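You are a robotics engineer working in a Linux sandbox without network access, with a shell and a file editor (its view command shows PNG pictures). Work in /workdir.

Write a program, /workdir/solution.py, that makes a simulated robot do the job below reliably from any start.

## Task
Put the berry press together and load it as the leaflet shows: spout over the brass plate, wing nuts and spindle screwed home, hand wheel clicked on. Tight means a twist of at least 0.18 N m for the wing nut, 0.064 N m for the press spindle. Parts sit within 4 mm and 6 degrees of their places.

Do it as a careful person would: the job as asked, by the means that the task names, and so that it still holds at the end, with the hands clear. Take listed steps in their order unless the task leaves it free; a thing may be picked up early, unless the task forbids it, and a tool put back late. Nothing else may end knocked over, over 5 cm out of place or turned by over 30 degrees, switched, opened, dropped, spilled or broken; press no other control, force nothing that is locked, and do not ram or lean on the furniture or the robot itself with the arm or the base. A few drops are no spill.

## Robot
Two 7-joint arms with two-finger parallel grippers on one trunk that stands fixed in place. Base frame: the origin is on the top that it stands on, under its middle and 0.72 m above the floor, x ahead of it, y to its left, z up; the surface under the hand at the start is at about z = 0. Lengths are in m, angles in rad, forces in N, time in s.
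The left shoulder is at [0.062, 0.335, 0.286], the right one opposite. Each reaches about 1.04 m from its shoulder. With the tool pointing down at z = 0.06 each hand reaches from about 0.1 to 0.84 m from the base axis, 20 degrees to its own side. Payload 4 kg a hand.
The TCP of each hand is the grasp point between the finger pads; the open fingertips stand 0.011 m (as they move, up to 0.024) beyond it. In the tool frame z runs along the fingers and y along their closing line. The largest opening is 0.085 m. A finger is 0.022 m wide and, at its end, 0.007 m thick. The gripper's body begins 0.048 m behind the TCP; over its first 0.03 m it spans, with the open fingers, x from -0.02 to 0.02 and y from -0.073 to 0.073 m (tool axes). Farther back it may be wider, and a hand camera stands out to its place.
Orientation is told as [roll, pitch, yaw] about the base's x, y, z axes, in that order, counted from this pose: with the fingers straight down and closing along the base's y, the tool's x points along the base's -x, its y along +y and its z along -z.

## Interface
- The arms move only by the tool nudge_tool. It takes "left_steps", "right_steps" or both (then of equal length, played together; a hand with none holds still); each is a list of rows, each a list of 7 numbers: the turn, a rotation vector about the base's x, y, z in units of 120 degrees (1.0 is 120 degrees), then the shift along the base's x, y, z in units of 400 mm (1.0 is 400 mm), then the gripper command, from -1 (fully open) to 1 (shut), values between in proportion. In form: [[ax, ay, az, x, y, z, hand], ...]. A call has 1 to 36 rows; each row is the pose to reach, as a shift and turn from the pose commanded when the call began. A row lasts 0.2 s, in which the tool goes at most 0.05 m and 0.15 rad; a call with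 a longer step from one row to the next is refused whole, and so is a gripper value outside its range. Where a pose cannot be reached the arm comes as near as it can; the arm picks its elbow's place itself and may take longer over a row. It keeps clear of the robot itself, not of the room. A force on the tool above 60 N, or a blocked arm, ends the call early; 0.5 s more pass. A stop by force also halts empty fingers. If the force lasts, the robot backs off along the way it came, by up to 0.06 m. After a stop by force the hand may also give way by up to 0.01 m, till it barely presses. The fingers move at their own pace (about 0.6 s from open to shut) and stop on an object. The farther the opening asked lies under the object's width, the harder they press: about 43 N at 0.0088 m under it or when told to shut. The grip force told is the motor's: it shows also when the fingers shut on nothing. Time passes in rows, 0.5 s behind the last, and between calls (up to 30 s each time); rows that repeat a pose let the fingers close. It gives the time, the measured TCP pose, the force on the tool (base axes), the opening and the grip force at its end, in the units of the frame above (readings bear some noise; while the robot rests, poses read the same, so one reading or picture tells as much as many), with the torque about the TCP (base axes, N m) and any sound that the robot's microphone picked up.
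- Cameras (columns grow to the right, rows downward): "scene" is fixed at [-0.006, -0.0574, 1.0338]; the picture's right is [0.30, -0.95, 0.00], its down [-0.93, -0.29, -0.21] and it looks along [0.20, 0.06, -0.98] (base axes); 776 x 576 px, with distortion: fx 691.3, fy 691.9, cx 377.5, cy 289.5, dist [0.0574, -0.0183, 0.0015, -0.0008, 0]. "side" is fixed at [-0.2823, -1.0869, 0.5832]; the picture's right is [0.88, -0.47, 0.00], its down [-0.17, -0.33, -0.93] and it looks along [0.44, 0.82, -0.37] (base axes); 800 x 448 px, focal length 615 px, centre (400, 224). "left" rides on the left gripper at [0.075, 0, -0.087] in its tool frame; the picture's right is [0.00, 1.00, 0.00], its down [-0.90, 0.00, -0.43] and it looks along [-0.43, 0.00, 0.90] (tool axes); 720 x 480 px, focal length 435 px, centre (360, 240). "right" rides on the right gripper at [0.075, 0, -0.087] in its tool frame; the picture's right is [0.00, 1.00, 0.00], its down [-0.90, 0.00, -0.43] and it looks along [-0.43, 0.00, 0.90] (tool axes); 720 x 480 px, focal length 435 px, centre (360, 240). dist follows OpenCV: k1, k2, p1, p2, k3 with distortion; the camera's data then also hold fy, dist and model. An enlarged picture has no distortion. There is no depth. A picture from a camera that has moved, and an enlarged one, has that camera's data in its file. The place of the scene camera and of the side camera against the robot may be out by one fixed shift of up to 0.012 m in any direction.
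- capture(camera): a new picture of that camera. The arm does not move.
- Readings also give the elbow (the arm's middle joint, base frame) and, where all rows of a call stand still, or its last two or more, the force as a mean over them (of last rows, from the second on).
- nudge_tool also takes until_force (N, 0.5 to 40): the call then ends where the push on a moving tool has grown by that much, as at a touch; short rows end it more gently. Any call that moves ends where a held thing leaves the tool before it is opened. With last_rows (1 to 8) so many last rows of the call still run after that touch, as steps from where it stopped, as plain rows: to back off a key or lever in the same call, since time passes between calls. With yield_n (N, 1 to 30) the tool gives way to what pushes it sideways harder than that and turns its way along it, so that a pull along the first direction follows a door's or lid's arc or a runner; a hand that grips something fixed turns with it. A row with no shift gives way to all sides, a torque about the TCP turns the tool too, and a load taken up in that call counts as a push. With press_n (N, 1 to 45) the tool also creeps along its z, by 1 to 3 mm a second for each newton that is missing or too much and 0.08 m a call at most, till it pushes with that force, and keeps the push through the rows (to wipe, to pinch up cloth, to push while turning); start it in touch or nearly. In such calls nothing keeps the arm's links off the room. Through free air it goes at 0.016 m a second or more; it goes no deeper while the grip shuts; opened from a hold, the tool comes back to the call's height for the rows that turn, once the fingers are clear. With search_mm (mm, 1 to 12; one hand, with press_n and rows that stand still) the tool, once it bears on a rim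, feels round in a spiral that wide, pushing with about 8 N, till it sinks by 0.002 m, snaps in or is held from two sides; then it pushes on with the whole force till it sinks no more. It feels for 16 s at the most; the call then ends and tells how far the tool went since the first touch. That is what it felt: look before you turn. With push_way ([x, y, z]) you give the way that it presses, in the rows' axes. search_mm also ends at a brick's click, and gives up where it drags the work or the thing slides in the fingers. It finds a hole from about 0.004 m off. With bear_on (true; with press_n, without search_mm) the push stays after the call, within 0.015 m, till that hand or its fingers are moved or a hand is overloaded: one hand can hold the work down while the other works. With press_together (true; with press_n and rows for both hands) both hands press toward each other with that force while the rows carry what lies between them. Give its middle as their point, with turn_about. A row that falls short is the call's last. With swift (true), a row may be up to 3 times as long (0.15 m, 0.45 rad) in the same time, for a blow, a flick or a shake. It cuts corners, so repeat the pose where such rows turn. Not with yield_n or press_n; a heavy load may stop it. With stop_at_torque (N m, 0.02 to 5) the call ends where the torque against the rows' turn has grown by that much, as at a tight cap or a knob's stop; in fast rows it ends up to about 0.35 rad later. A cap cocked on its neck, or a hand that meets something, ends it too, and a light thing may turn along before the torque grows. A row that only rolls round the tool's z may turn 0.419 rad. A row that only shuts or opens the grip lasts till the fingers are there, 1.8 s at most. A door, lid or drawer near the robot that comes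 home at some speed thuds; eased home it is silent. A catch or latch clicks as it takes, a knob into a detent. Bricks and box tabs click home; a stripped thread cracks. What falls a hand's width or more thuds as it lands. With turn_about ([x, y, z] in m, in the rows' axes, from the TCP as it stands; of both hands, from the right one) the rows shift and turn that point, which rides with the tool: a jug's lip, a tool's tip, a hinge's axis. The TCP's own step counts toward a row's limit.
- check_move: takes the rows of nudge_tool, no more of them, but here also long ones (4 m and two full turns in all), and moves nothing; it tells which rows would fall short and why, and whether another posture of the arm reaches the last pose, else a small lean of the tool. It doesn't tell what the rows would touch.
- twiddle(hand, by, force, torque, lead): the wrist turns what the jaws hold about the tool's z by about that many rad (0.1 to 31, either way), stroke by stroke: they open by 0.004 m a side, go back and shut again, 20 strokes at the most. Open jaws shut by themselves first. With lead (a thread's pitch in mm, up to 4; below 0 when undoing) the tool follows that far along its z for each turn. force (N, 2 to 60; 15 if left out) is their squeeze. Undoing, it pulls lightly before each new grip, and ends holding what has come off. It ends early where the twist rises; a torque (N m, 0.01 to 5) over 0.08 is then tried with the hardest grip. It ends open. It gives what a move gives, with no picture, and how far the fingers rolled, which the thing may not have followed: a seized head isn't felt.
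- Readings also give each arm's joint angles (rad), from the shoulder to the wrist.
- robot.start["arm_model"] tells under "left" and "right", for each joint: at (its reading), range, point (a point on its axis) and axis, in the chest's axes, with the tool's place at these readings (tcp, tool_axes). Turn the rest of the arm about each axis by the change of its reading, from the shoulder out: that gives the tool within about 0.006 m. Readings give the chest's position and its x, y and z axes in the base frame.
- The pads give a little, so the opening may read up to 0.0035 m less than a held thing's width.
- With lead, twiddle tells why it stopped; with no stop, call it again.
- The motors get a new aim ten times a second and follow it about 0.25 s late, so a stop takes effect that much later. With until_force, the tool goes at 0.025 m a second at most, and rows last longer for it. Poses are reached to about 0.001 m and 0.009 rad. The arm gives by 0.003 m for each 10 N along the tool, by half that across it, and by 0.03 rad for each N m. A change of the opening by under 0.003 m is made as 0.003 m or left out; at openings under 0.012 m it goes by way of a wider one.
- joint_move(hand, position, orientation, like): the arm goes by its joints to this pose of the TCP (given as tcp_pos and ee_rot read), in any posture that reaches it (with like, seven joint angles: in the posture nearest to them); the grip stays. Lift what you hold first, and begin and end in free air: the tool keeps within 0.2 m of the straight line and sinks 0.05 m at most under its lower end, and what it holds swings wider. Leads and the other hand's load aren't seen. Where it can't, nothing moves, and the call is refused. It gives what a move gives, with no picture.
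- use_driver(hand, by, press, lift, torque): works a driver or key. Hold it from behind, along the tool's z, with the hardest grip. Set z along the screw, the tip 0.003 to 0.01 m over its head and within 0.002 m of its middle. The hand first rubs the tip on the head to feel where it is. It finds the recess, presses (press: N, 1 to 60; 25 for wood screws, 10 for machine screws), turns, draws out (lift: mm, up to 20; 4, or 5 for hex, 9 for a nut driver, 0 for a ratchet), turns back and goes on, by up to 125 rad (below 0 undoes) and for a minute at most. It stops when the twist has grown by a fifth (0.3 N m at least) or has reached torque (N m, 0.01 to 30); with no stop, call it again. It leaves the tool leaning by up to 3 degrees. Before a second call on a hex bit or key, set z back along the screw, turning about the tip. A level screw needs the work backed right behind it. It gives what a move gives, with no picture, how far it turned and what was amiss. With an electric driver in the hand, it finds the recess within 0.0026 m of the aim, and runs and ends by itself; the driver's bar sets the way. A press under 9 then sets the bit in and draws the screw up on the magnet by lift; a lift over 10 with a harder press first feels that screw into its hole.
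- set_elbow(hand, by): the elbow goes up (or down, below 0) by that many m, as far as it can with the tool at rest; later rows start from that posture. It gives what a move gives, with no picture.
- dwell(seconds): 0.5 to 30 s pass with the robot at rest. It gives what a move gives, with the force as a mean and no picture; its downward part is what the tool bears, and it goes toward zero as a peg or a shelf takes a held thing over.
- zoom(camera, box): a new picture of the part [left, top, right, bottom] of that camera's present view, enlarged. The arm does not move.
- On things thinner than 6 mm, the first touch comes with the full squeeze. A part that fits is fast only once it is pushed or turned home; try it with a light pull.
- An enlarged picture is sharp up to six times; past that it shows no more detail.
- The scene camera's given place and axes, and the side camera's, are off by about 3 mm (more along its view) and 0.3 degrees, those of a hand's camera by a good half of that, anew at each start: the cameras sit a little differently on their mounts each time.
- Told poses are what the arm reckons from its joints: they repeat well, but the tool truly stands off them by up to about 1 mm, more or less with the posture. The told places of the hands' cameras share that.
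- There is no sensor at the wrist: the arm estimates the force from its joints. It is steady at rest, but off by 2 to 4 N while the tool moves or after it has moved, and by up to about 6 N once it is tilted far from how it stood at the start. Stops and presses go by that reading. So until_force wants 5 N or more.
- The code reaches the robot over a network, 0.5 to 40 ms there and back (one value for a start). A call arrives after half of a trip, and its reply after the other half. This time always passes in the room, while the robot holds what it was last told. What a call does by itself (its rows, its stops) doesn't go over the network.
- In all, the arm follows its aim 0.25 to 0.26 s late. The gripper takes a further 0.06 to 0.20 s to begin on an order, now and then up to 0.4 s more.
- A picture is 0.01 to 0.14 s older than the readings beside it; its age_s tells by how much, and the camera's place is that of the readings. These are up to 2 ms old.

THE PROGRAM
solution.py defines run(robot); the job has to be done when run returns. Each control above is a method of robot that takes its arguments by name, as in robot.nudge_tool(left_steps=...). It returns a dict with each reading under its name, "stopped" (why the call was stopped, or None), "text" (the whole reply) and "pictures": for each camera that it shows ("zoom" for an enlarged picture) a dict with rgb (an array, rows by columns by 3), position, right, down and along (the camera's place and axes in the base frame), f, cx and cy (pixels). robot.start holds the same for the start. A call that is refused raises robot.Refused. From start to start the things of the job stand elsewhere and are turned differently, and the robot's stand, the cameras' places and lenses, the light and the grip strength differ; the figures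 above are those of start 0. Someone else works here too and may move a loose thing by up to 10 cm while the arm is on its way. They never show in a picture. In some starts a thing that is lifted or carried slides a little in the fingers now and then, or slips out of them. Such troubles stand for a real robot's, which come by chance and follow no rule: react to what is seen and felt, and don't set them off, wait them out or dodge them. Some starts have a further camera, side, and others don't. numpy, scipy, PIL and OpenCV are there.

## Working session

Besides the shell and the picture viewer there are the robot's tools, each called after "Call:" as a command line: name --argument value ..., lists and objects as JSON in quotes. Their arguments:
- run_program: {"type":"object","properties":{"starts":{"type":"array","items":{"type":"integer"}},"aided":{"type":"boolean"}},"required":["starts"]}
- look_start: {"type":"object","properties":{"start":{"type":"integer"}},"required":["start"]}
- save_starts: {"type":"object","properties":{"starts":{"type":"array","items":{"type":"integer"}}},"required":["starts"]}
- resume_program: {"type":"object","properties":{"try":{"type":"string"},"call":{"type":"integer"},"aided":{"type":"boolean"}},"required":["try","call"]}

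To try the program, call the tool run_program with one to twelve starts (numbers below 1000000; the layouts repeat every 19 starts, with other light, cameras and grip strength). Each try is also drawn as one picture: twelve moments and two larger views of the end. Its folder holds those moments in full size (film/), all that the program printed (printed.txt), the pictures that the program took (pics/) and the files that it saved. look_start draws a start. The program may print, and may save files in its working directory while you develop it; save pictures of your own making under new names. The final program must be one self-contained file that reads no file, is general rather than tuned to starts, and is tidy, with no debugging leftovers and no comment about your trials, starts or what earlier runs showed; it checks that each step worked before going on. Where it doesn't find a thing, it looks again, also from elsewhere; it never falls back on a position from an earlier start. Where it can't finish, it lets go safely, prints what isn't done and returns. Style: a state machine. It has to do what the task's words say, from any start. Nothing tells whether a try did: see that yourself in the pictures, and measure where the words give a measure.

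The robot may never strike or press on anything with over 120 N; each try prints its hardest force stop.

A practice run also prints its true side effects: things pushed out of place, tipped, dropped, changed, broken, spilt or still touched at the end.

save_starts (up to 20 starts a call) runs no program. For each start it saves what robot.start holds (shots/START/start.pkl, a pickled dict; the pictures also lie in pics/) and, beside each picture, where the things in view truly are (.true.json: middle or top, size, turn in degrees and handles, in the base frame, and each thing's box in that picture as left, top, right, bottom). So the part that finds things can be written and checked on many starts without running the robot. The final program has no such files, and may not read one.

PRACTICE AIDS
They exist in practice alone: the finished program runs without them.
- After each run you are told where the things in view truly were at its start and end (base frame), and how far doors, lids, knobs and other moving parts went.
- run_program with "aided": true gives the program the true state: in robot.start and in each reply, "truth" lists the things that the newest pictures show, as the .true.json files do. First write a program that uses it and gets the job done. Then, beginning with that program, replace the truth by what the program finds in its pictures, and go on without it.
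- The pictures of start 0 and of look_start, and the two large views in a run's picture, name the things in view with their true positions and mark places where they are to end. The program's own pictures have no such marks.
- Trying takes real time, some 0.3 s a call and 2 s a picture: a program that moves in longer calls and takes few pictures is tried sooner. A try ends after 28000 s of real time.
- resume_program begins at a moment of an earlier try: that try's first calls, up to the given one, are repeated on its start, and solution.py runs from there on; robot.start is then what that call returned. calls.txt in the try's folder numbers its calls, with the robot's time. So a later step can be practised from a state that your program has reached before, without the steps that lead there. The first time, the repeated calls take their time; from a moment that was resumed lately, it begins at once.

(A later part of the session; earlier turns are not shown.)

```bash
cd /workdir; cat src/30_arm.py
```

```text
# ----------------------------------------------------------------------------
# The arms
# ----------------------------------------------------------------------------

DOWN = np.diag([-1.0, 1.0, -1.0])
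CAMERA_MOUNT = pose((0.075, 0, -0.087), rot(-25.46 * DEG * Y) @ rot(90 * DEG * Z))
CAMERA_F, CAMERA_WIDTH, CAMERA_HEIGHT = 435, 720, 480
WIDE_OPEN = 85               # mm
SLACK, LET_GO = 12, 6        # mm by which the fingers open wider than a part, to take it and to let it go
HOVER = 0.01                 # m by which a part waits above its base for the last look
FIRST_STROKE = 270 * DEG     # how far a thread is started before the first new grip


class Setback(Exception):
    """A step did not work; the state machine decides how to go on."""


class Lost(Setback):
    """A thing is not where it was thought to be."""


def tool_axes(yaw, lean=0.0, lean_to=None):
    """Fingers down with the camera on the side `yaw`, then the wrist leant toward `lean_to`."""
    lean_to = yaw if lean_to is None else lean_to
    return rot(lean * compass(lean_to + np.pi / 2)) @ rot((yaw + np.pi) * Z) @ DOWN


def between(start, goal, shares, extra_roll=0.0):
    """Poses on the way from start to goal: a straight line, a swing of the fingers and a roll about them."""
    shares = np.asarray(shares, float)[:, None]
    tilt = swing(start[:3, 2], goal[:3, 2])
    roll = rotvec((rot(tilt) @ start[:3, :3]).T @ goal[:3, :3])[2] + extra_roll
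    axes = rot(shares * tilt) @ start[:3, :3] @ rot(shares * roll * Z)
    return pose(start[:3, 3] + shares * (goal[:3, 3] - start[:3, 3]), axes)


def stepped(poses, shift=0.04, swivel=0.13):
    """The way through the poses, without the first, cut into steps no longer than given."""
    steps = []
    for a, b in zip(poses[:-1], poses[1:]):
        length = max(np.linalg.norm(b[:3, 3] - a[:3, 3]) / shift, np.linalg.norm(rotvec(inv(a) @ b)) / swivel)
        if length > 1e-6 or not steps:
            steps.extend(between(a, b, np.linspace(0, 1, int(length) + 2)[1:]))
    return np.array(steps).reshape(-1, 4, 4)


def stroke(by, step=0.3):
    """Turns about the fingers, up to the angle `by`; above zero they screw a thread in."""
    return turn(np.outer(np.linspace(0, by, int(abs(by) / step) + 2)[1:], Z))


class Chain:
    """The joints of one arm, to foresee its postures."""

    def __init__(self, model, chest):
        self.at, self.limits = np.array(model["at"]), np.array(model["range"])
        self.points, self.axes = apply(chest, model["point"]), unit(model["axis"]) @ chest[:3, :3].T
        self.tool = chest @ pose(model["tcp"], rot(rotvec(np.array(model["tool_axes"]).T)))
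        self.spins = np.cross(np.eye(3), self.axes[:, None])
        self.shoulder = self.points[1]
        corners = np.vstack([self.points[[1, 3, 5]], self.tool[:3, 3]])
        self.upper, self.fore, self.hand = np.linalg.norm(np.diff(corners, axis=0), axis=1)

    def forward(self, joints):
        change = (joints - self.at)[:, None, None]
        turns = np.eye(3) + np.sin(change) * self.spins + (1 - np.cos(change)) * self.spins @ self.spins
        links = pose(self.points - (turns @ self.points[..., None])[..., 0], turns)
        links = np.array(list(itertools.accumulate(links, np.matmul)))
        points = (links[:, :3, :3] @ self.points[..., None])[..., 0] + links[:, :3, 3]
        return links[-1] @ self.tool, points, (links[:, :3, :3] @ self.axes[..., None])[..., 0]

    def follow(self, joints, tools):
        """The last joint angles, and elbow and wrist along the way, as the tool runs through the poses.

        None where a joint would come to its end.
        """
        bends = []
        room = np.minimum(0.04, np.minimum(joints - self.limits[:, 0], self.limits[:, 1] - joints) - 0.02)
        for goal in tools:
            for _ in range(8):
                tool, points, axes = self.forward(joints)
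                error = np.r_[goal[:3, 3] - tool[:3, 3], np.cross(tool[:3, :3].T, goal[:3, :3].T).sum(0) / 2]
                if np.abs(error).max() < 0.004:
                    break
                jacobian = np.vstack([np.cross(axes, tool[:3, 3] - points).T, axes.T])
                joints = joints + jacobian.T @ np.linalg.solve(jacobian @ jacobian.T + 2e-4 * np.eye(6), error)
            else:
                return None
            if np.any(joints < self.limits[:, 0] + room) or np.any(joints > self.limits[:, 1] - room):
                return None
            bends.append(points[[3, 5]])
        return joints, np.array(bends)

    def strain(self, tools):
        """How awkward each tool pose is with the elbow up: near 0 for easy, 1 near a joint's end, else infinite."""
        reach = tools[..., :3, 3] - self.hand * tools[..., :3, 2] - self.shoulder
        span, out = np.linalg.norm(reach, axis=-1), unit(reach)
        bend = np.arccos(np.clip((span ** 2 - self.upper ** 2 - self.fore ** 2) / (2 * self.upper * self.fore), -1, 1))
        rise = np.arctan2(self.fore * np.sin(bend), self.upper + self.fore * np.cos(bend))[..., None]
        hinge = unit(np.cross(Z, out))
        forearm = unit(reach - self.upper * (np.cos(rise) * out + np.sin(rise) * np.cross(out, hinge)))
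        fingers = tools[..., :3, 2]
        middle = unit(forearm + fingers)
        hinge = hinge - 2 * middle * np.sum(middle * hinge, -1, keepdims=True)
        roll, wrist = angle(hinge, -tools[..., :3, 1]), angle(forearm, fingers)
        room = np.minimum.reduce([2.5 - bend, 0.4 * (bend - 0.4), 2.0 - wrist, 0.4 * (2.9 - roll), out[..., 0] + 0.2])
        return np.where(room > 0, np.exp(-np.maximum(room, 0) / 0.12) + 0.06 * roll, np.inf)


class Link:
    """The line to the robot, with the newest readings and the sounds that were picked up."""

    def __init__(self, robot):
        self.robot, self.readings, self.heard = robot, robot.start, ""

    def call(self, control, **arguments):
        try:
            reply = getattr(self.robot, control)(**arguments)
        except self.robot.Refused as refusal:
            raise Setback(f"{control} was refused: {refusal}") from refusal
        if "left_tcp_pos" in reply:
            self.readings = reply
        self.heard += str(reply.get("heard") or "")
        return reply


class Arm:
    """One arm with its hand and camera."""

    def __init__(self, link, name, scene):
        start = link.robot.start
        self.link, self.name, self.scene = link, name, scene
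        self.side = 1 if name == "left" else -1
        self.chain = Chain(start["arm_model"][name], pose(start["chest position"], np.array(start["chest axes"]).T))
        self.rest = pose((0.43, 0.47 * self.side, 0.38), tool_axes(0.35 * self.side))
        self.mount, self.calibrated = CAMERA_MOUNT, False
        self.aim = self.tool      # the pose that the arm is told to hold
        self.asked_gap = WIDE_OPEN
        self.held = None          # the part in the fingers
        self.in_hand = None       # its pose in the tool's axes
        self.hold = None          # the grip by which it was taken
        self.depth_error = None   # by how much the one camera misjudges its distance

    # Readings

    def reading(self, what):
        return np.array(self.link.readings[f"{self.name}_{what}"], float)

    @property
    def tool(self):
        return pose(self.reading("tcp_pos"), Rotation.from_euler("xyz", self.reading("ee_rot")).as_matrix() @ DOWN)

    @property
    def gap(self):
        return float(self.reading("finger_gap")) / MM

    def hand_solids(self):
        solids = [(finger_shape(round(self.gap)), self.tool), (PALM, self.tool)]
        return solids + [(self.held.shape, self.tool @ self.in_hand)] if self.held else solids

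    def arm_solids(self):
        shoulder, elbow, wrist = self.chain.forward(self.reading("joint angles"))[1][[1, 3, 5]]
        return [(UPPER_ARM, pose(shoulder, rot(swing(Z, elbow - shoulder)))),
                (FOREARM, pose(elbow, rot(swing(Z, wrist - elbow))))]

    # Plain moves

    def _rows(self, tools):
        start, turns = self.aim, [np.zeros(3)]
        for vector in rotvec(tools[:, :3, :3] @ start[:3, :3].T):
            turns.append(min(vector, vector - 2 * np.pi * unit(vector), key=lambda v: np.linalg.norm(v - turns[-1])))
        turns = np.array(turns[1:]) / (120 * DEG)
        grip = np.full(len(tools), np.clip(1 - 2 * self.asked_gap / WIDE_OPEN, -1, 1))
        return {f"{self.name}_steps": np.column_stack([turns, (tools[:, :3, 3] - start[:3, 3]) / 0.4, grip]).tolist()}

    def run(self, tools, **options):
        """Play the poses as rows. Gives why the arm was stopped, or None."""
        astray = False
        for chunk in np.array_split(np.asarray(tools), (len(tools) + 33) // 34):
            while len(chunk):
                if astray:
                    chunk = np.concatenate([stepped([self.aim, chunk[0]]), chunk[1:]])
                far = np.flatnonzero(np.linalg.norm(rotvec(inv(self.aim) @ chunk), axis=1) > 2.9)
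                now, chunk = np.split(chunk, [far[0] if len(far) else len(chunk)])
                stopped = self.link.call("nudge_tool", **self._rows(now), **options)["stopped"]
                astray = stopped or "press_n" in options or np.abs(self.tool - now[-1])[:3, 3].max() > 4 * MM
                self.aim = self.tool if astray else now[-1]
                if stopped:
                    return stopped
        return None

    def line(self, *goals, speed=0.1, **options):
        """Go straight through the goals, at `speed` m/s."""
        return self.run(stepped([self.aim, *goals], speed * 0.2, min(0.13, 0.03 + speed)), **options)

    def grip(self, gap):
        self.asked_gap = gap
        self.run([self.aim])

    def release(self, gap):
        """Open the fingers; what they held is taken to be where it was let go."""
        if self.held:
            self.held.pose = self.tool @ self.in_hand
        self.held = self.in_hand = None
        self.grip(gap)

    # Planned moves

    def body_points(self, gap=None):
        """Points on the hand, and on what it holds, in the tool's axes."""
        points = [finger_shape(round(max(self.gap, self.asked_gap) if gap is None else min(gap, WIDE_OPEN))).surface, PALM.surface]
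        if self.held:
            points.append(apply(self.in_hand, self.held.shape.surface))
        return np.vstack(points)

    def _margin(self, tools, bends):
        """How well hand and forearm keep clear on a way: by 0.02, 0.01 or 0 m. Near its ends less is needed."""
        room = self.scene.room(self, tools, self.body_points()[::3])
        forearm = bends[:, :1] + np.linspace(0.3, 1, 8)[:, None] * (bends[:, 1:] - bends[:, :1])
        arm_room = clearance(forearm, self.scene.obstacles(self), 0.06)
        gone = np.r_[0, np.cumsum(np.linalg.norm(np.diff(tools[:, :2, 3], axis=0), axis=1))]
        for margin in (0.02, 0.01):
            need = np.minimum(room[0] + 5 * margin * gone, room[-1] + 5 * margin * (gone[-1] - gone)) - 0.004
            if (np.all(room >= np.minimum(need, margin))
                    and arm_room.min() > min(arm_room[0], arm_room[-1], 0.045 + margin) - 0.005):
                return margin
        return 0

    def reaches(self, tools):
        """Whether the robot finds every pose of this way in reach."""
        some = np.unique(np.linspace(0, len(tools) - 1, 36).round().astype(int))
        return "fall short" not in self.link.call("check_move", **self._rows(tools[some]))["text"]

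    def route(self, goal, then=()):
        """A clear way to the goal from which the arm can go on straight through `then`, or None."""
        start, joints = self.aim, self.reading("joint angles")
        roll = rotvec((rot(swing(start[:3, 2], goal[:3, 2])) @ start[:3, :3]).T @ goal[:3, :3])[2]
        heights = [0] + [z for z in (0.14, 0.2, 0.26, 0.34, 0.42) if z > min(start[2, 3], goal[2, 3]) + 0.02]
        onward = stepped([goal, *then])
        tight = []
        for forward in ((0, 0), (0.05, 0), (0, 0.05), (0.06, 0.06), (0.15, 0.15)):
            ways = []
            for extra, height in itertools.product((0, -np.copysign(2 * np.pi, roll)), heights):
                ends = [pose((x, 0, max(0, height - end[2, 3]))) @ end for x, end in zip(forward, (start, goal))]
                count = int(max(abs(roll + extra) / 0.3, np.linalg.norm(goal[:3, 3] - start[:3, 3]) / 0.15)) + 2
                way = stepped([start, *between(*ends, np.linspace(0, 1, count), extra), goal])
                posture = self.chain.follow(joints, way)
                if posture and self.chain.follow(posture[0], onward):
                    ways.append((len(way) + 15 * np.abs(posture[0][[4, 6]]).sum(), way, posture[1]))
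            for _, way, bends in sorted(ways, key=lambda entry: entry[0]):
                margin = self._margin(np.concatenate([[start], stepped([start, *way], 0.02)]), bends)
                if margin == 0.02 and self.reaches(np.concatenate([way, onward])):
                    return way
                tight += [way] * (margin == 0.01)
        return next((way for way in tight[:3] if self.reaches(np.concatenate([way, onward]))), None)

    def travel(self, way):
        stopped = self.run(np.concatenate([way, way[-1:]]))
        if stopped or np.linalg.norm(self.tool[:3, 3] - way[-1][:3, 3]) > 0.008:
            raise Setback(f"the {self.name} arm did not arrive ({stopped})")
        self.aim = between(self.aim, self.tool, [0.25])[0]

    def go(self, goal, then=()):
        """Travel to the goal if there is a way; tells whether there was."""
        way = self.route(goal, then)
        if way is not None:
            self.travel(way)
        return way is not None

    def rise(self, height):
        """Straight up, as far toward `height` as the arm gets."""
        way = stepped([self.aim, pose(Z * max(0, height - self.aim[2, 3])) @ self.aim], 0.03)
        while len(way) and not self.chain.follow(self.reading("joint angles"), way):
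            way = way[:-1]
        if len(way):
            self.run(way)

    @property
    def parked(self):
        return np.abs(self.tool - self.rest).max() < 0.02

    def withdraw(self):
        """Let go of whatever the fingers press on, and draw them straight back."""
        if self.reading("gripper_force") > 5 and self.gap > 1:
            self.release(min(WIDE_OPEN, self.gap + SLACK))
        self.line(self.aim @ pose(-0.04 * Z))

    def park(self):
        """Go to the resting pose, out of the other arm's way, with the elbow up and the wrist unwound."""
        if not self.parked and not self.go(self.rest):
            self.rise(self.rest[2, 3] + 0.04)
            self.go(self.rest)
        easy = np.array([-0.35, 0.1, 0, 1.55, 0, 1.5, 0])
        if not self.parked or np.abs(self.reading("joint angles") - easy).max() > 0.7:
            with contextlib.suppress(Setback):
                self.link.call("joint_move", hand=self.name, position=self.rest[:3, 3].tolist(), like=easy.tolist(),
                               orientation=Rotation.from_matrix(self.rest[:3, :3] @ DOWN).as_euler("xyz").tolist())
            self.aim = self.tool
        if not self.parked:
            raise Setback(f"the {self.name} arm finds no way to its resting pose")

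    # The camera

    def look(self, at=None, radius=None):
        """A view from the hand's camera, enlarged about the point `at` if one is given."""
        camera = self.tool @ self.mount
        if at is None:
            data = self.link.call("capture", camera=self.name)["pictures"][self.name]
        else:
            x, y, depth = apply(inv(camera), at)
            depth = max(depth, 0.03)
            half = np.clip(CAMERA_F * radius / depth, 40, CAMERA_HEIGHT / 2) * np.array([1.5, 1])
            size = np.array([CAMERA_WIDTH, CAMERA_HEIGHT])
            middle = np.clip(size / 2 + CAMERA_F * np.array([x, y]) / depth, half, size - half)
            box = np.r_[middle - half, middle + half].round().astype(int).tolist()
            data = self.link.call("zoom", camera=self.name, box=box)["pictures"]["zoom"]
        return View(Picture(data), camera, self.hand_solids()[:1] + self.scene.other(self).hand_solids()[:2])

    def calibrate(self):
        """Find how the camera sits on the hand from where it sees the finger pads."""
        views = [self.look(apply(self.tool, (0, side * 0.046, -0.008)), 0.022) for side in (-1, 1)]
        views = [View(view.picture, CAMERA_MOUNT) for view in views]
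        pads = pad_shape(self.gap)
        starts = pose(list(itertools.product((-3 * MM, 0, 3 * MM), repeat=3)))
        found, scores = fit(pads, starts, views, (3, 2, 1.5, 1, 1, 0.5, 0.5, 0.3), 200, SHIFT_ONLY)
        found, scores = fit(pads, found[:1], views, (0.5, 0.5, 0.3, 0.3) + (0.15,) * 8)
        good = scores[0] > 0.6 and np.linalg.norm(rotvec(found[0])) < 1.5 * DEG
        if good:
            self.mount = inv(found[0]) @ CAMERA_MOUNT
        return good

    def inspect(self, at, *frames, variant=0):
        """Look at a point from two places side by side. For each (point, radius) in `frames`, gives both views."""
        far = max(0.2, 3 * min(radius for _, radius in frames))
        back = pose(-CAMERA_MOUNT[:3, 3] - far * rot(-15 * DEG * Y) @ Z)
        tools = pose(at, [tool_axes(yaw * DEG, lean * DEG) for lean in (0, 15, 30) for yaw in ALL_ROUND]) @ back
        pairs = np.stack([tools @ pose(side * 0.33 * far * Y) for side in (-1, 1)], 1)
        costs = (self.chain.strain(pairs).sum(1) + angle(tools[:, :3, 2], -Z)
                 + 0.1 * np.linalg.norm(rotvec(inv(self.tool) @ tools), axis=1)
                 + bool(variant) * np.random.default_rng(variant).uniform(0, 2, len(tools)))
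        for pair in pairs[np.argsort(costs)[:min(30, np.isfinite(costs).sum())]]:
            first, second = sorted(pair, key=lambda tool: np.linalg.norm(tool[:3, 3] - self.tool[:3, 3]))
            if (self.scene.room(self, between(first, second, np.linspace(0, 1, 5)), self.body_points()).min() > 0.015
                    and self.go(first, [second])):
                views = [self.look(*frame) for frame in frames]
                self.travel(stepped([first, second]))
                return [[view, self.look(*frame)] for view, frame in zip(views, frames)]
        raise Setback(f"the {self.name} hand finds no place to look from")

    # Holding

    def take(self, part, grip):
        """From just before the part: look once more, close in and grasp."""
        view = self.look(part.centre, part.shape.radius + 0.01).behind(self.scene.solids([part]))
        camera = view.camera
        seen, share = refine(part, (inv(camera) @ part.pose)[None], [view.within(camera)], 2, SIDEWAYS)
        if share < 0.25:
            raise Lost(f"the {part.name} is no longer where it was seen")
        if np.linalg.norm((camera @ seen - part.pose)[:3, 3]) > 2.5 * MM:
            raise Setback(f"the {part.name} has shifted")
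        part.pose = (camera @ seen + part.pose) / 2
        goal = part.pose @ grip.tool
        self.line(goal @ pose(apply(inv(goal), self.aim[:3, 3]) * Z), goal, speed=0.02, until_force=8)
        if np.linalg.norm((self.aim - goal)[:3, 3]) > 2 * MM:
            raise Setback(f"the fingers met something on the way to the {part.name}")
        self.grip(max(0, grip.width - part.squeeze))
        if not self.feels(grip):
            self.grip(min(WIDE_OPEN, max(grip.width, self.gap) + SLACK))
            raise Setback(f"the fingers did not close on the {part.name}")
        self.held, self.hold, self.in_hand, part.handled = part, grip, inv(grip.tool), True
        seen, centre = self._see_held(), apply(inv(self.tool), part.centre)
        sight = unit(centre - self.mount[:3, 3])
        self.depth_error = sight * np.clip((apply(seen, part.shape.centre) - centre) @ sight, -3 * MM, 3 * MM)

    def feels(self, grip=None):
        """Whether the fingers have stopped on something, and on something as wide as the grip if one is given."""
        return self.gap > self.asked_gap + 0.6 and (grip is None or abs(self.gap - grip.width + 1) < 4.5)

    def _see_held(self):
        """The pose of the held part in the tool's axes, as the hand's camera sees it.

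        One picture does not tell the distance of a part without sharp edges, nor the tilt of a rounded one.
        """
        part = self.held
        centre = apply(self.in_hand, part.shape.centre)
        sight = turn(swing(Z, (centre - self.mount[:3, 3]) * (X + Z)))
        views = [self.look(apply(self.tool, centre), part.shape.radius + 0.008).within(self.tool @ sight)]
        start, shifts = inv(sight) @ self.in_hand, (1, 1, not part.by_hue)
        seen, _ = refine(part, start[None], views, 3, (0, 0, 0, *shifts))
        if not part.shape.rounded:
            turns = (bool(part.period), 1, bool(part.period))
            tipped, _ = refine(part, np.array([start, seen]), views, 3, (*turns, *shifts))
            options = np.array([seen, tipped, tipped @ turn(-rotvec(inv(seen) @ tipped) * Z)])
            seen = max(options, key=lambda at: refine(part, at[None], views, 1, (0, 0, 0, *shifts))[1]
                       - 0.4 * np.linalg.norm(rotvec(inv(options[0]) @ at)))
        return sight @ seen

    def check_hold(self):
        """Feel and see how the part sits in the fingers; gives how far it has slid, in m."""
        part, before = self.held, self.in_hand
        if not self.feels(self.hold):
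            raise Setback(f"the {part.name} no longer sits in the fingers")
        self.in_hand = pose(-self.depth_error) @ self._see_held()
        return np.linalg.norm(apply(self.in_hand - before, part.shape.corners), axis=1).max()
```

```bash
cd /workdir; cat src/40_scene.py; cat dev/debug.py
```

```text
# ----------------------------------------------------------------------------
# Planning where the hands go
# ----------------------------------------------------------------------------

def clearance(points, solids, far=0.03):
    """For each set of points, how far it stays from the solids, up to `far`."""
    room = np.full(len(points), far)
    low, high = points.min(1) - far, points.max(1) + far
    for shape, at in solids:
        corners = apply(at, shape.corners)
        sets = np.flatnonzero(np.all((low < corners.max(0)) & (high > corners.min(0)), axis=1))
        local = apply(inv(at), points[sets])
        near = np.all((local > shape.corners.min(0) - far) & (local < shape.corners.max(0) + far), axis=2)
        if near.any():
            np.minimum.at(room, sets[np.nonzero(near)[0]], shape.distance(local[near]))
    return room


@functools.lru_cache(None)
def hand_points(width, slack):
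    """Points on the fingertips, and on the rest of the hand, as it opens from `width` by `slack` mm."""
    fingers = np.vstack([finger_shape(round(min(gap, WIDE_OPEN))).surface for gap in (width, width + slack)])
    tips = fingers[:, 2] > (finger_reach(width) - 22) * MM
    return fingers[tips], np.vstack([fingers[~tips][::5], PALM.surface])


def tightness(tips, rest):
    """A cost for the room left at the fingertips and at the rest of the hand; infinite where they touch."""
    return np.where((tips > 0) & (rest > 2 * MM), np.exp(-np.abs(tips) / 0.002) + 2 * np.exp(-np.abs(rest) / 0.007), np.inf)


def standoff(part, grip):
    """The shift along the fingers that takes them from the grip to just before the part."""
    nearest = apply(inv(grip.tool), part.shape.corners)[:, 2].min()
    return pose(-np.clip(finger_reach(grip.width) * MM - nearest + 0.015, 0.03, 0.05) * Z)


class Scene:
    """Everything that a hand has to keep clear of."""

    DETOUR = 4        # the cost of a grip that only serves to put a part down somewhere else

    def __init__(self, link, things):
        self.things = things
        self.arms = [Arm(link, name, self) for name in HANDS]
        self.trunk = [(MAST, pose())] + [(COLUMN, pose(arm.chain.shoulder * [1, 1, 0])) for arm in self.arms]

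    def other(self, arm):
        return self.arms[arm is self.arms[0]]

    def solids(self, without=()):
        """The things that lie where they were last seen, as shapes with poses."""
        without = [*without, *(arm.held for arm in self.arms)]
        return [(t.shape, t.pose) for t in self.things if t.pose is not None and t not in without]

    def obstacles(self, arm, without=()):
        """The things and the robot's trunk; also the other arm, if `arm` is given."""
        solids = self.solids(without) + self.trunk
        return solids + self.other(arm).hand_solids() + self.other(arm).arm_solids() if arm else solids

    def room(self, arm, tools, points, without=(), far=0.03):
        """For each tool pose, how far the points (in the tool's axes) stay from all obstacles, up to `far`."""
        world = apply(tools, points)
        return np.minimum(clearance(world, self.obstacles(arm, without), far), world[..., 2].min(1))

    def crowding(self, tools, width, slack, part):
        tips, rest = hand_points(width, slack)
        return tightness(self.room(None, tools, tips, [part], 0.01), self.room(None, tools, rest, [part]))

    def placings(self, arm, part, in_hand, width):
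        """The tool poses at which the part would be let go in its place, with their costs, the best first."""
        turns = turn(np.outer(np.arange(0, 360, 15 if part.thread else part.period or 15) * DEG, Z))
        tools = pose(part.fall * Z) @ part.seat @ turns @ inv(in_hand)
        lifted = pose((part.entry - part.fall + HOVER) * Z) @ tools
        costs = arm.chain.strain(tools) + arm.chain.strain(lifted)
        if part.thread:
            costs += 2 * arm.chain.strain(tools[:, None] @ stroke(FIRST_STROKE)).max(1)
        able = np.isfinite(costs)
        if able.any():
            costs[able] += np.maximum(*(self.crowding(at[able], width, LET_GO, part) for at in (tools, lifted)))
        return [(costs[i], tools[i]) for i in np.argsort(costs) if np.isfinite(costs[i])]

    def takeovers(self, part, holder, width):
        """The grips by which a second hand could take the part from a hand at `holder` in the part's axes."""
        solids = [(finger_shape(round(min(gap, WIDE_OPEN))), holder) for gap in (width, width + SLACK)] + [(PALM, holder)]
        options = []
        for grip in part.grips:
            if grip.final and grip.tool[2, 2] < -0.999:
                tools = np.array([grip.tool, grip.tool @ pose(-0.015 * Z), grip.tool @ pose(-0.04 * Z)])
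                rooms = (clearance(apply(tools, points), solids) for points in hand_points(grip.width, SLACK))
                options.append((grip.cost + tightness(*rooms).max(), grip))
        return sorted((option for option in options if np.isfinite(option[0])), key=lambda option: option[0])

    def pickups(self, part):
        """Yield arm, grip and opening for each way to pick the part up and carry on with it, the best first."""
        tools = part.pose @ np.array([grip.tool for grip in part.grips])
        queue, onward = [], {}
        for side, arm in enumerate(self.arms):
            costs = ([grip.cost for grip in part.grips] + 0.5 * angle(tools[:, :3, 2], -Z) ** 2
                     + np.maximum(arm.chain.strain(tools), arm.chain.strain(pose(0.05 * Z) @ tools))
                     + 2.5 * max(0, -arm.side * part.centre[1]))
            queue += [(cost, side, i, 0) for i, cost in enumerate(costs) if np.isfinite(cost) and tools[i, 2, 2] < -0.4]
        heapq.heapify(queue)
        while queue:
            cost, side, i, gap = heapq.heappop(queue)
            arm, grip = self.arms[side], part.grips[i]
            if gap:
                yield arm, grip, gap
                continue
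            if part.shape.distance(apply(grip.tool, np.vstack(hand_points(grip.width + 3, 0)))).min() < 0:
                continue
            way = tools[i] @ pose(np.outer((0, -0.015, -0.04), Z))
            crowding, slack = min((self.crowding(way, grip.width, slack, part).max() + 0.1 * (SLACK - slack), slack)
                                  for slack in (SLACK, LET_GO))
            if np.isfinite(crowding):
                in_hand = inv(grip.tool)
                key = side, (in_hand[:3, 0 if part.period else 2:].round(4) + 0.0).tobytes()
                if key not in onward:
                    onward[key] = (self.placings(arm, part, in_hand, grip.width) if grip.final
                                   else self.takeovers(part, grip.tool, grip.width))
                cost += crowding + (onward[key][0][0] if onward[key] else self.DETOUR)
                heapq.heappush(queue, (cost, side, i, min(WIDE_OPEN, grip.width + slack)))

    def meetings(self, giver):
        """Yield the giving hand's pose and the taking hand's grip for each way to hand a part over, the best first."""
        part, taker, holder = giver.held, self.other(giver), inv(giver.in_hand)
        spots = np.array(list(itertools.product((0.3, 0.37, 0.44), np.arange(-0.3, 0.31, 0.075), (0.07, 0.12, 0.2))))
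        turns = [rot(yaw * DEG * Z) @ rot(roll * DEG * X) @ rot(pitch * DEG * Y)
                 for yaw in range(-60, 61, 20) for roll in (-20, 0, 20) for pitch in (-25, 0, 25)]
        frames = pose(spots[:, None], turns).reshape(-1, 4, 4)
        over_press = np.linalg.norm(frames[:, :2, 3] - part.foot.pose[:2, 3], axis=1) < 0.15
        options = []
        for cost, grip in self.takeovers(part, holder, giver.hold.width):
            up, toward_giver = -unit(holder[:3, 2] + grip.tool[:3, 2]), unit(grip.tool[:3, 2] - holder[:3, 2])
            leftward = giver.side * toward_giver
            poses = frames @ inv(pose(part.shape.centre, np.column_stack([np.cross(leftward, up), leftward, up])))
            costs = (cost + giver.chain.strain(poses @ holder) + taker.chain.strain(poses @ grip.tool)
                     + taker.chain.strain(poses @ grip.tool @ pose(-0.1 * Z)) + 6 * frames[:, 2, 3] + over_press
                     + 0.5 * np.linalg.norm(rotvec(frames), axis=1)
                     + np.linalg.norm(frames[:, :3, 3] - giver.tool[:3, 3], axis=1))
            options += [(costs[i], poses[i], grip) for i in np.flatnonzero(np.isfinite(costs))]
        for _, at, grip in sorted(options, key=lambda option: option[0])[:4000]:
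            way = at @ grip.tool @ pose([(0, 0, 0), (0, -0.05, -0.08), (0, 0.05, -0.08)])
            if (self.room(None, way, taker.body_points(grip.width + SLACK)[::5]).min() > 0.02
                    and self.room(None, (at @ holder)[None], giver.body_points()[::5]).min() > 0.02):
                yield at @ holder, grip

    def restings(self, arm):
        """Yield tool poses at which the held part hangs just above a free spot of the table, the best first."""
        part, points = arm.held, arm.body_points()[::5]
        lean = swing(-arm.tool[:3, 2], (arm.tool @ arm.in_hand)[:3, 2])
        up = rot(unit(lean) * np.interp(np.linalg.norm(lean) / DEG, (0, 45, 80, 85), (0, 45, 45, 0)) * DEG) @ -arm.tool[:3, 2]
        axes = rot(np.outer(np.arange(0, 360, 45) * DEG, Z)) @ rot(swing(up, Z)) @ arm.tool[:3, :3]
        spots = np.array(list(itertools.product(np.arange(0.2, 0.5, 0.04), np.arange(-0.4, 0.41, 0.04), [0])))
        tools = pose(spots[:, None] + part.foot.pose[1, 3] * Y, axes).reshape(-1, 4, 4)
        tools[:, 2, 3] = 0.03 - apply(tools[0], points)[:, 2].min()
        costs = (arm.chain.strain(tools) + 2 * np.linalg.norm(tools[:, :3, 3] - arm.tool[:3, 3], axis=1)
                 + (np.linalg.norm(tools[:, :2, 3] - part.foot.pose[:2, 3], axis=1) < 0.19))
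        for tool in tools[np.argsort(costs)[:np.isfinite(costs).sum()]]:
            if self.room(arm, pose(0.02 * compass(np.arange(4) * 90 * DEG)) @ tool, points).min() > 0.017:
                yield tool

    def shoves(self, part):
        """Yield the arm and two tool poses for each way to push the part into the open with shut fingers."""
        others, (tips, rest) = self.obstacles(None, [part]), hand_points(0, 0)
        body, ways = apply(part.pose, part.shape.surface), compass(np.array(ALL_ROUND) * DEG)
        low, high = body[:, 2].min(), body[:, 2].max()
        options = []
        for way, length in itertools.product(ways, (0.025, 0.05)):
            room = clearance(body + np.outer(np.linspace(0, length, 9), way)[:, None], others)
            if room.min() < min(room[0], 0) - MM:
                continue
            end = part.centre + length * way
            around = end + np.vstack([(part.shape.radius + 0.01) * ways, 0.07 * ways + 0.09 * Z])
            openness = clearance(around[:, None], others, 0.015).mean() / 0.003
            outside = np.maximum(np.abs(end - (0.37, part.foot.centre[1], 0)) - (0.17, 0.4, 1), 0).sum() / 0.03
            for share, quarter, lean, arm in itertools.product((0.12, 0.3, 0.5, 0.75), range(4), (0, 0.45), self.arms):
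                tool = pose((*part.centre[:2], low + share * (high - low)),
                            tool_axes(heading(way) + quarter * np.pi / 2, lean)) @ pose(-finger_reach(0) * MM * Z)
                options.append((arm.chain.strain(tool) + share + lean + outside - openness, arm, tool, way, length))
        for cost, arm, tool, way, length in sorted(options, key=lambda option: option[0]):
            if np.isinf(cost):
                return
            backs = pose(np.outer(np.arange(part.shape.radius + 0.035, 0, -0.002), -way)) @ tool
            apart = clearance(apply(inv(backs), body), [(finger_shape(0), pose()), (PALM, pose())], 0.005)
            first = backs[max(0, np.argmax(apart < MM) - 2)]
            sweep = pose(np.outer(np.linspace(0, length + 0.005, 6), way)) @ first
            if (apart.min() < -2.5 * MM and self.room(None, sweep, tips, [part]).min() > 0.8 * MM
                    and self.room(None, sweep, rest, [part]).min() > 3 * MM):
                yield arm, first, sweep[-1]




# ---- development only ----
import pickle,time,os,sys,traceback
np.set_printoptions(precision=4,suppress=True,linewidth=200)
LOG=[];VIEWS=[];TAG=[''];FITS=[];SNAPS=[];JOB=[None];TXT=[];TRUTH={}
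def say(*a,loud=False):
    s=' '.join(str(x) for x in a);TXT.append(s)
    if loud: print(s[:230])
def fmt(T): return f"{(T[:3,3]/MM).round(1)} tilt {angle(T[:3,2],Z)/DEG:.1f} yaw {heading(T[:3,0])/DEG:.1f}"
_call=Link.call
def _logged(self,control,**a):
    try: r=_call(self,control,**a)
    except Setback as e: LOG.append((control,a,{'refused':str(e)}));say('REFUSED',e,loud=True);raise
    LOG.append((control,a,{k:v for k,v in r.items() if k!='pictures'}))
    if r.get('truth'):
        TRUTH['now']=r['truth'];A=TRUTH.setdefault('all',{})
        if not TAG[0].startswith('survey'): A.clear()
        A.update({(t['name'],*np.round(t['centre'],2)):t for t in r['truth']})
    if control in('nudge_tool','twiddle','joint_move','dwell','check_move'):
        extra=[l.replace("; the commanded pose now lies on the row's line, as far along as the tool got",'').replace('the force on the tool changed by as much as was asked','FORCE') for l in r['text'].split('\n') if not l.startswith(('left_','right_','left joints','right joints','chest','time','every row'))]
        opt={k:v for k,v in a.items() if not k.endswith('steps') and control!='joint_move'}
        h=a.get('hand') or ('left' if 'left_steps' in a else 'right' if 'right_steps' in a else JOB[0].arm.name)
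        one=len(a.get(h+'_steps',[]))==1
        if extra or opt or one or control=='joint_move': say('    #',len(LOG),control,h,opt,extra,*([f"z {r[h+'_tcp_pos'][2]/MM:.1f} F",np.round(r[h+'_force'],1),'M',np.round(r[h+'_torque'],3),f"gap {r[h+'_finger_gap']/MM:.1f} grip {r[h+'_gripper_force']} q7 {r[h+'_joint angles'][6]}"] if h+'_force' in r else []))
    return r
Link.call=_logged
_look=Arm.look
def _looked(self,*a,**k):
    v=_look(self,*a,**k);v.picture.n=len(VIEWS);VIEWS.append(dict(tag=TAG[0],arm=self.name,camera=v.camera,tool=self.tool,gap=self.gap,call=len(LOG),at=a,in_hand=self.in_hand,truth=TRUTH.get('now')));return v
Arm.look=_looked
_refine=refine
def refine(thing,starts,views,reach=6,free=ANY_WAY,spin=False):
    T,s=_refine(thing,starts,views,reach,free,spin)
    who=sys._getframe(1).f_code.co_name
    if who not in('_judge','<lambda>'):
        V=VIEWS[views[-1].picture.n];W=V['camera']@inv(views[-1].camera)
        names={id(t.shape):t.name for t in JOB[0].scene.things};names.update({id(finger_shape(g)):g for g in {round(v['gap']) for v in VIEWS[-6:]}|{round(a.gap) for a in JOB[0].scene.arms}});names[id(PALM)]='palm'
        FITS.append(dict(name=thing.name,who=who,views=[v.picture.n for v in views],T=W@T,start=W@starts[0],share=s,frame=W,free=free,reach=reach,blockers=[[(names.get(id(b)),W@at) for b,at in v.blockers] for v in views]))
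        c=apply(W@T,thing.shape.centre);tr=[t for t in V['truth'] or [] if t['name']==thing.name];e=''
        if tr: t=min(tr,key=lambda t:np.linalg.norm(c-t['centre']));e=f"err {((c-t['centre'])/MM).round(1)} ttilt {t.get('tilt',0)}"
        d=apply(T,thing.shape.centre)-apply(starts[0],thing.shape.centre)
        say(f"   fit{len(FITS)-1} {who} {thing.name} s {s:.2f} d {(d/MM).round(1)} r {(rotvec(T@inv(starts[0]))/DEG).round(1)} at {fmt(W@T)}",e)
    return T,s
def snap(job): return dict(v=2,poses=[t.pose for t in job.scene.things],fitted=[p.fitted for p in job.parts],arm=job.arm.name,arms=[(a.mount,a.asked_gap,a.held and job.parts.index(a.held),a.in_hand,a.hold and tuple(a.hold),a.depth_error) for a in job.scene.arms],places=[p.place for p in job.parts],leads=[list(p.leads) for p in job.parts],handled=[p.handled for p in job.parts],setbacks=[job.setbacks[p] for p in job.parts])
def restore(job,s):
    for t,p in zip(job.scene.things,s['poses'] if 'v' in s else s['poses'][1::-1]+s['poses'][2:]): t.pose=p
    for t,p,q in zip(job.parts,s['fitted'],s['places']): t.fitted=p;t.place[0,3]=q[0,3]
    for p,l,h,n in zip(job.parts,s.get('leads',[]),s.get('handled',[]),s.get('setbacks',[])): p.leads=l;p.handled=h;job.setbacks[p]=n
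    for a,(m,g,h,i,hold,de) in zip(job.scene.arms,s['arms']):
        a.mount,a.asked_gap,a.held,a.in_hand,a.hold,a.depth_error=m,g,None if h is None else job.parts[h],i,hold and Grip(*hold),de
        a.calibrated=True;job.lost=False
        if a.name==s['arm']: job.arm=a
def _wrap(name):
    f=getattr(Job,name)
    def g(self):
        TAG[0]=name+' '+(self.part.name if self.part else '');SNAPS.append((len(LOG),name,snap(self)))
        say(f"[{len(LOG)} t{self.link.readings['time']:.0f} cpu{time.process_time():.0f}] {TAG[0].upper()} {self.arm.name}")
        try: return f(self)
        except Setback as e: say(f"  [{len(LOG)}] SETBACK in {TAG[0]}: {e}");print(len(LOG),name,end=' ');raise
    setattr(Job,name,g)
_take=Arm.take
def _took(self,part,grip):
    say(f"   take {self.name} w {grip.width} cost {grip.cost:.2f} final {grip.final} lean {angle(grip.tool[:3,2],-Z)/DEG:.0f} worldlean {angle((part.pose@grip.tool)[:3,2],-Z)/DEG:.0f} q {self.reading('joint angles').round(2)}");return _take(self,part,grip)
Arm.take=_took
DROP=0;DROPPED=collections.Counter();RND=[None]
_travel=Arm.travel
def _travelled(self,way):
    if DROP and self.held and TAG[0].startswith(('carry','hand_over')) and not DROPPED[self.held] and RND[0].random()<DROP:
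        DROPPED[self.held]+=1;k=int(RND[0].integers(1,len(way)+1));g=self.asked_gap
        say(f"DROP {self.held.name} row {k}/{len(way)} at",(way[k-1][:3,3]/MM).round(),loud=True)
        self.run(way[:k]);self.grip(min(85,self.gap+25));self.grip(g)
        raise Setback('test drop')
    return _travel(self,way)
Arm.travel=_travelled
_find=Job.find
def _found(self,survey,thing,found):
    _find(self,survey,thing,found);at=thing.pose;c=[t for t in TRUTH.get('all',{}).values() if thing.name in t['name']]
    if c:
        t=min(c,key=lambda t:np.linalg.norm(apply(at,thing.shape.centre)-t['centre'])) if at is not None else c[0]
        e=99 if at is None else np.linalg.norm((apply(at,thing.shape.centre)-t['centre'])[:2])/MM
        if e>6 or thing is self.part: say('   found',thing.name,at is not None and fmt(at),f"err {e:.0f} true",t['centre'],t.get('tilt',0),'leads',[round(min(np.linalg.norm(apply(l,thing.shape.centre)-t['centre']) for t in c)/MM) for l in thing.leads],loud=e>6)
    elif at is None: say('   NOT found',thing.name,loud=True)
    return at
Job.find=_found
RESUME=None;EXPERIMENT=None
def run(robot):
    t0=time.time();RND[0]=np.random.default_rng(int(abs(robot.start['left_tcp_pos'][0])*1e5))
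    for s in State:
        if s is not State.DONE: _wrap(s.name.lower())
    job=None
    try:
        if RESUME:
            for k,v in RESUME[2].items(): robot.start.setdefault(k,v)
            LOG.extend([('old',{},{})]*RESUME[3])
        job=JOB[0]=Job(robot)
        if RESUME: restore(job,RESUME[1])
        if EXPERIMENT: EXPERIMENT(job)
        elif RESUME: job.run(State[RESUME[0].upper()])
        else: job.run()
    except Exception: say(traceback.format_exc());print(traceback.format_exc()[-900:])
    finally:
        say(f"fitted {sum(p.fitted for p in job.parts)}/11 real {time.time()-t0:.0f} cpu {time.process_time():.0f}",loud=True)
        open('log.txt','w').write('\n'.join(TXT)+'\n')
        pickle.dump(({a:b for a,b in robot.start.items() if a!='pictures'},LOG,VIEWS),open('log.pkl','wb'));pickle.dump((FITS,SNAPS),open('fits.pkl','wb'))
```

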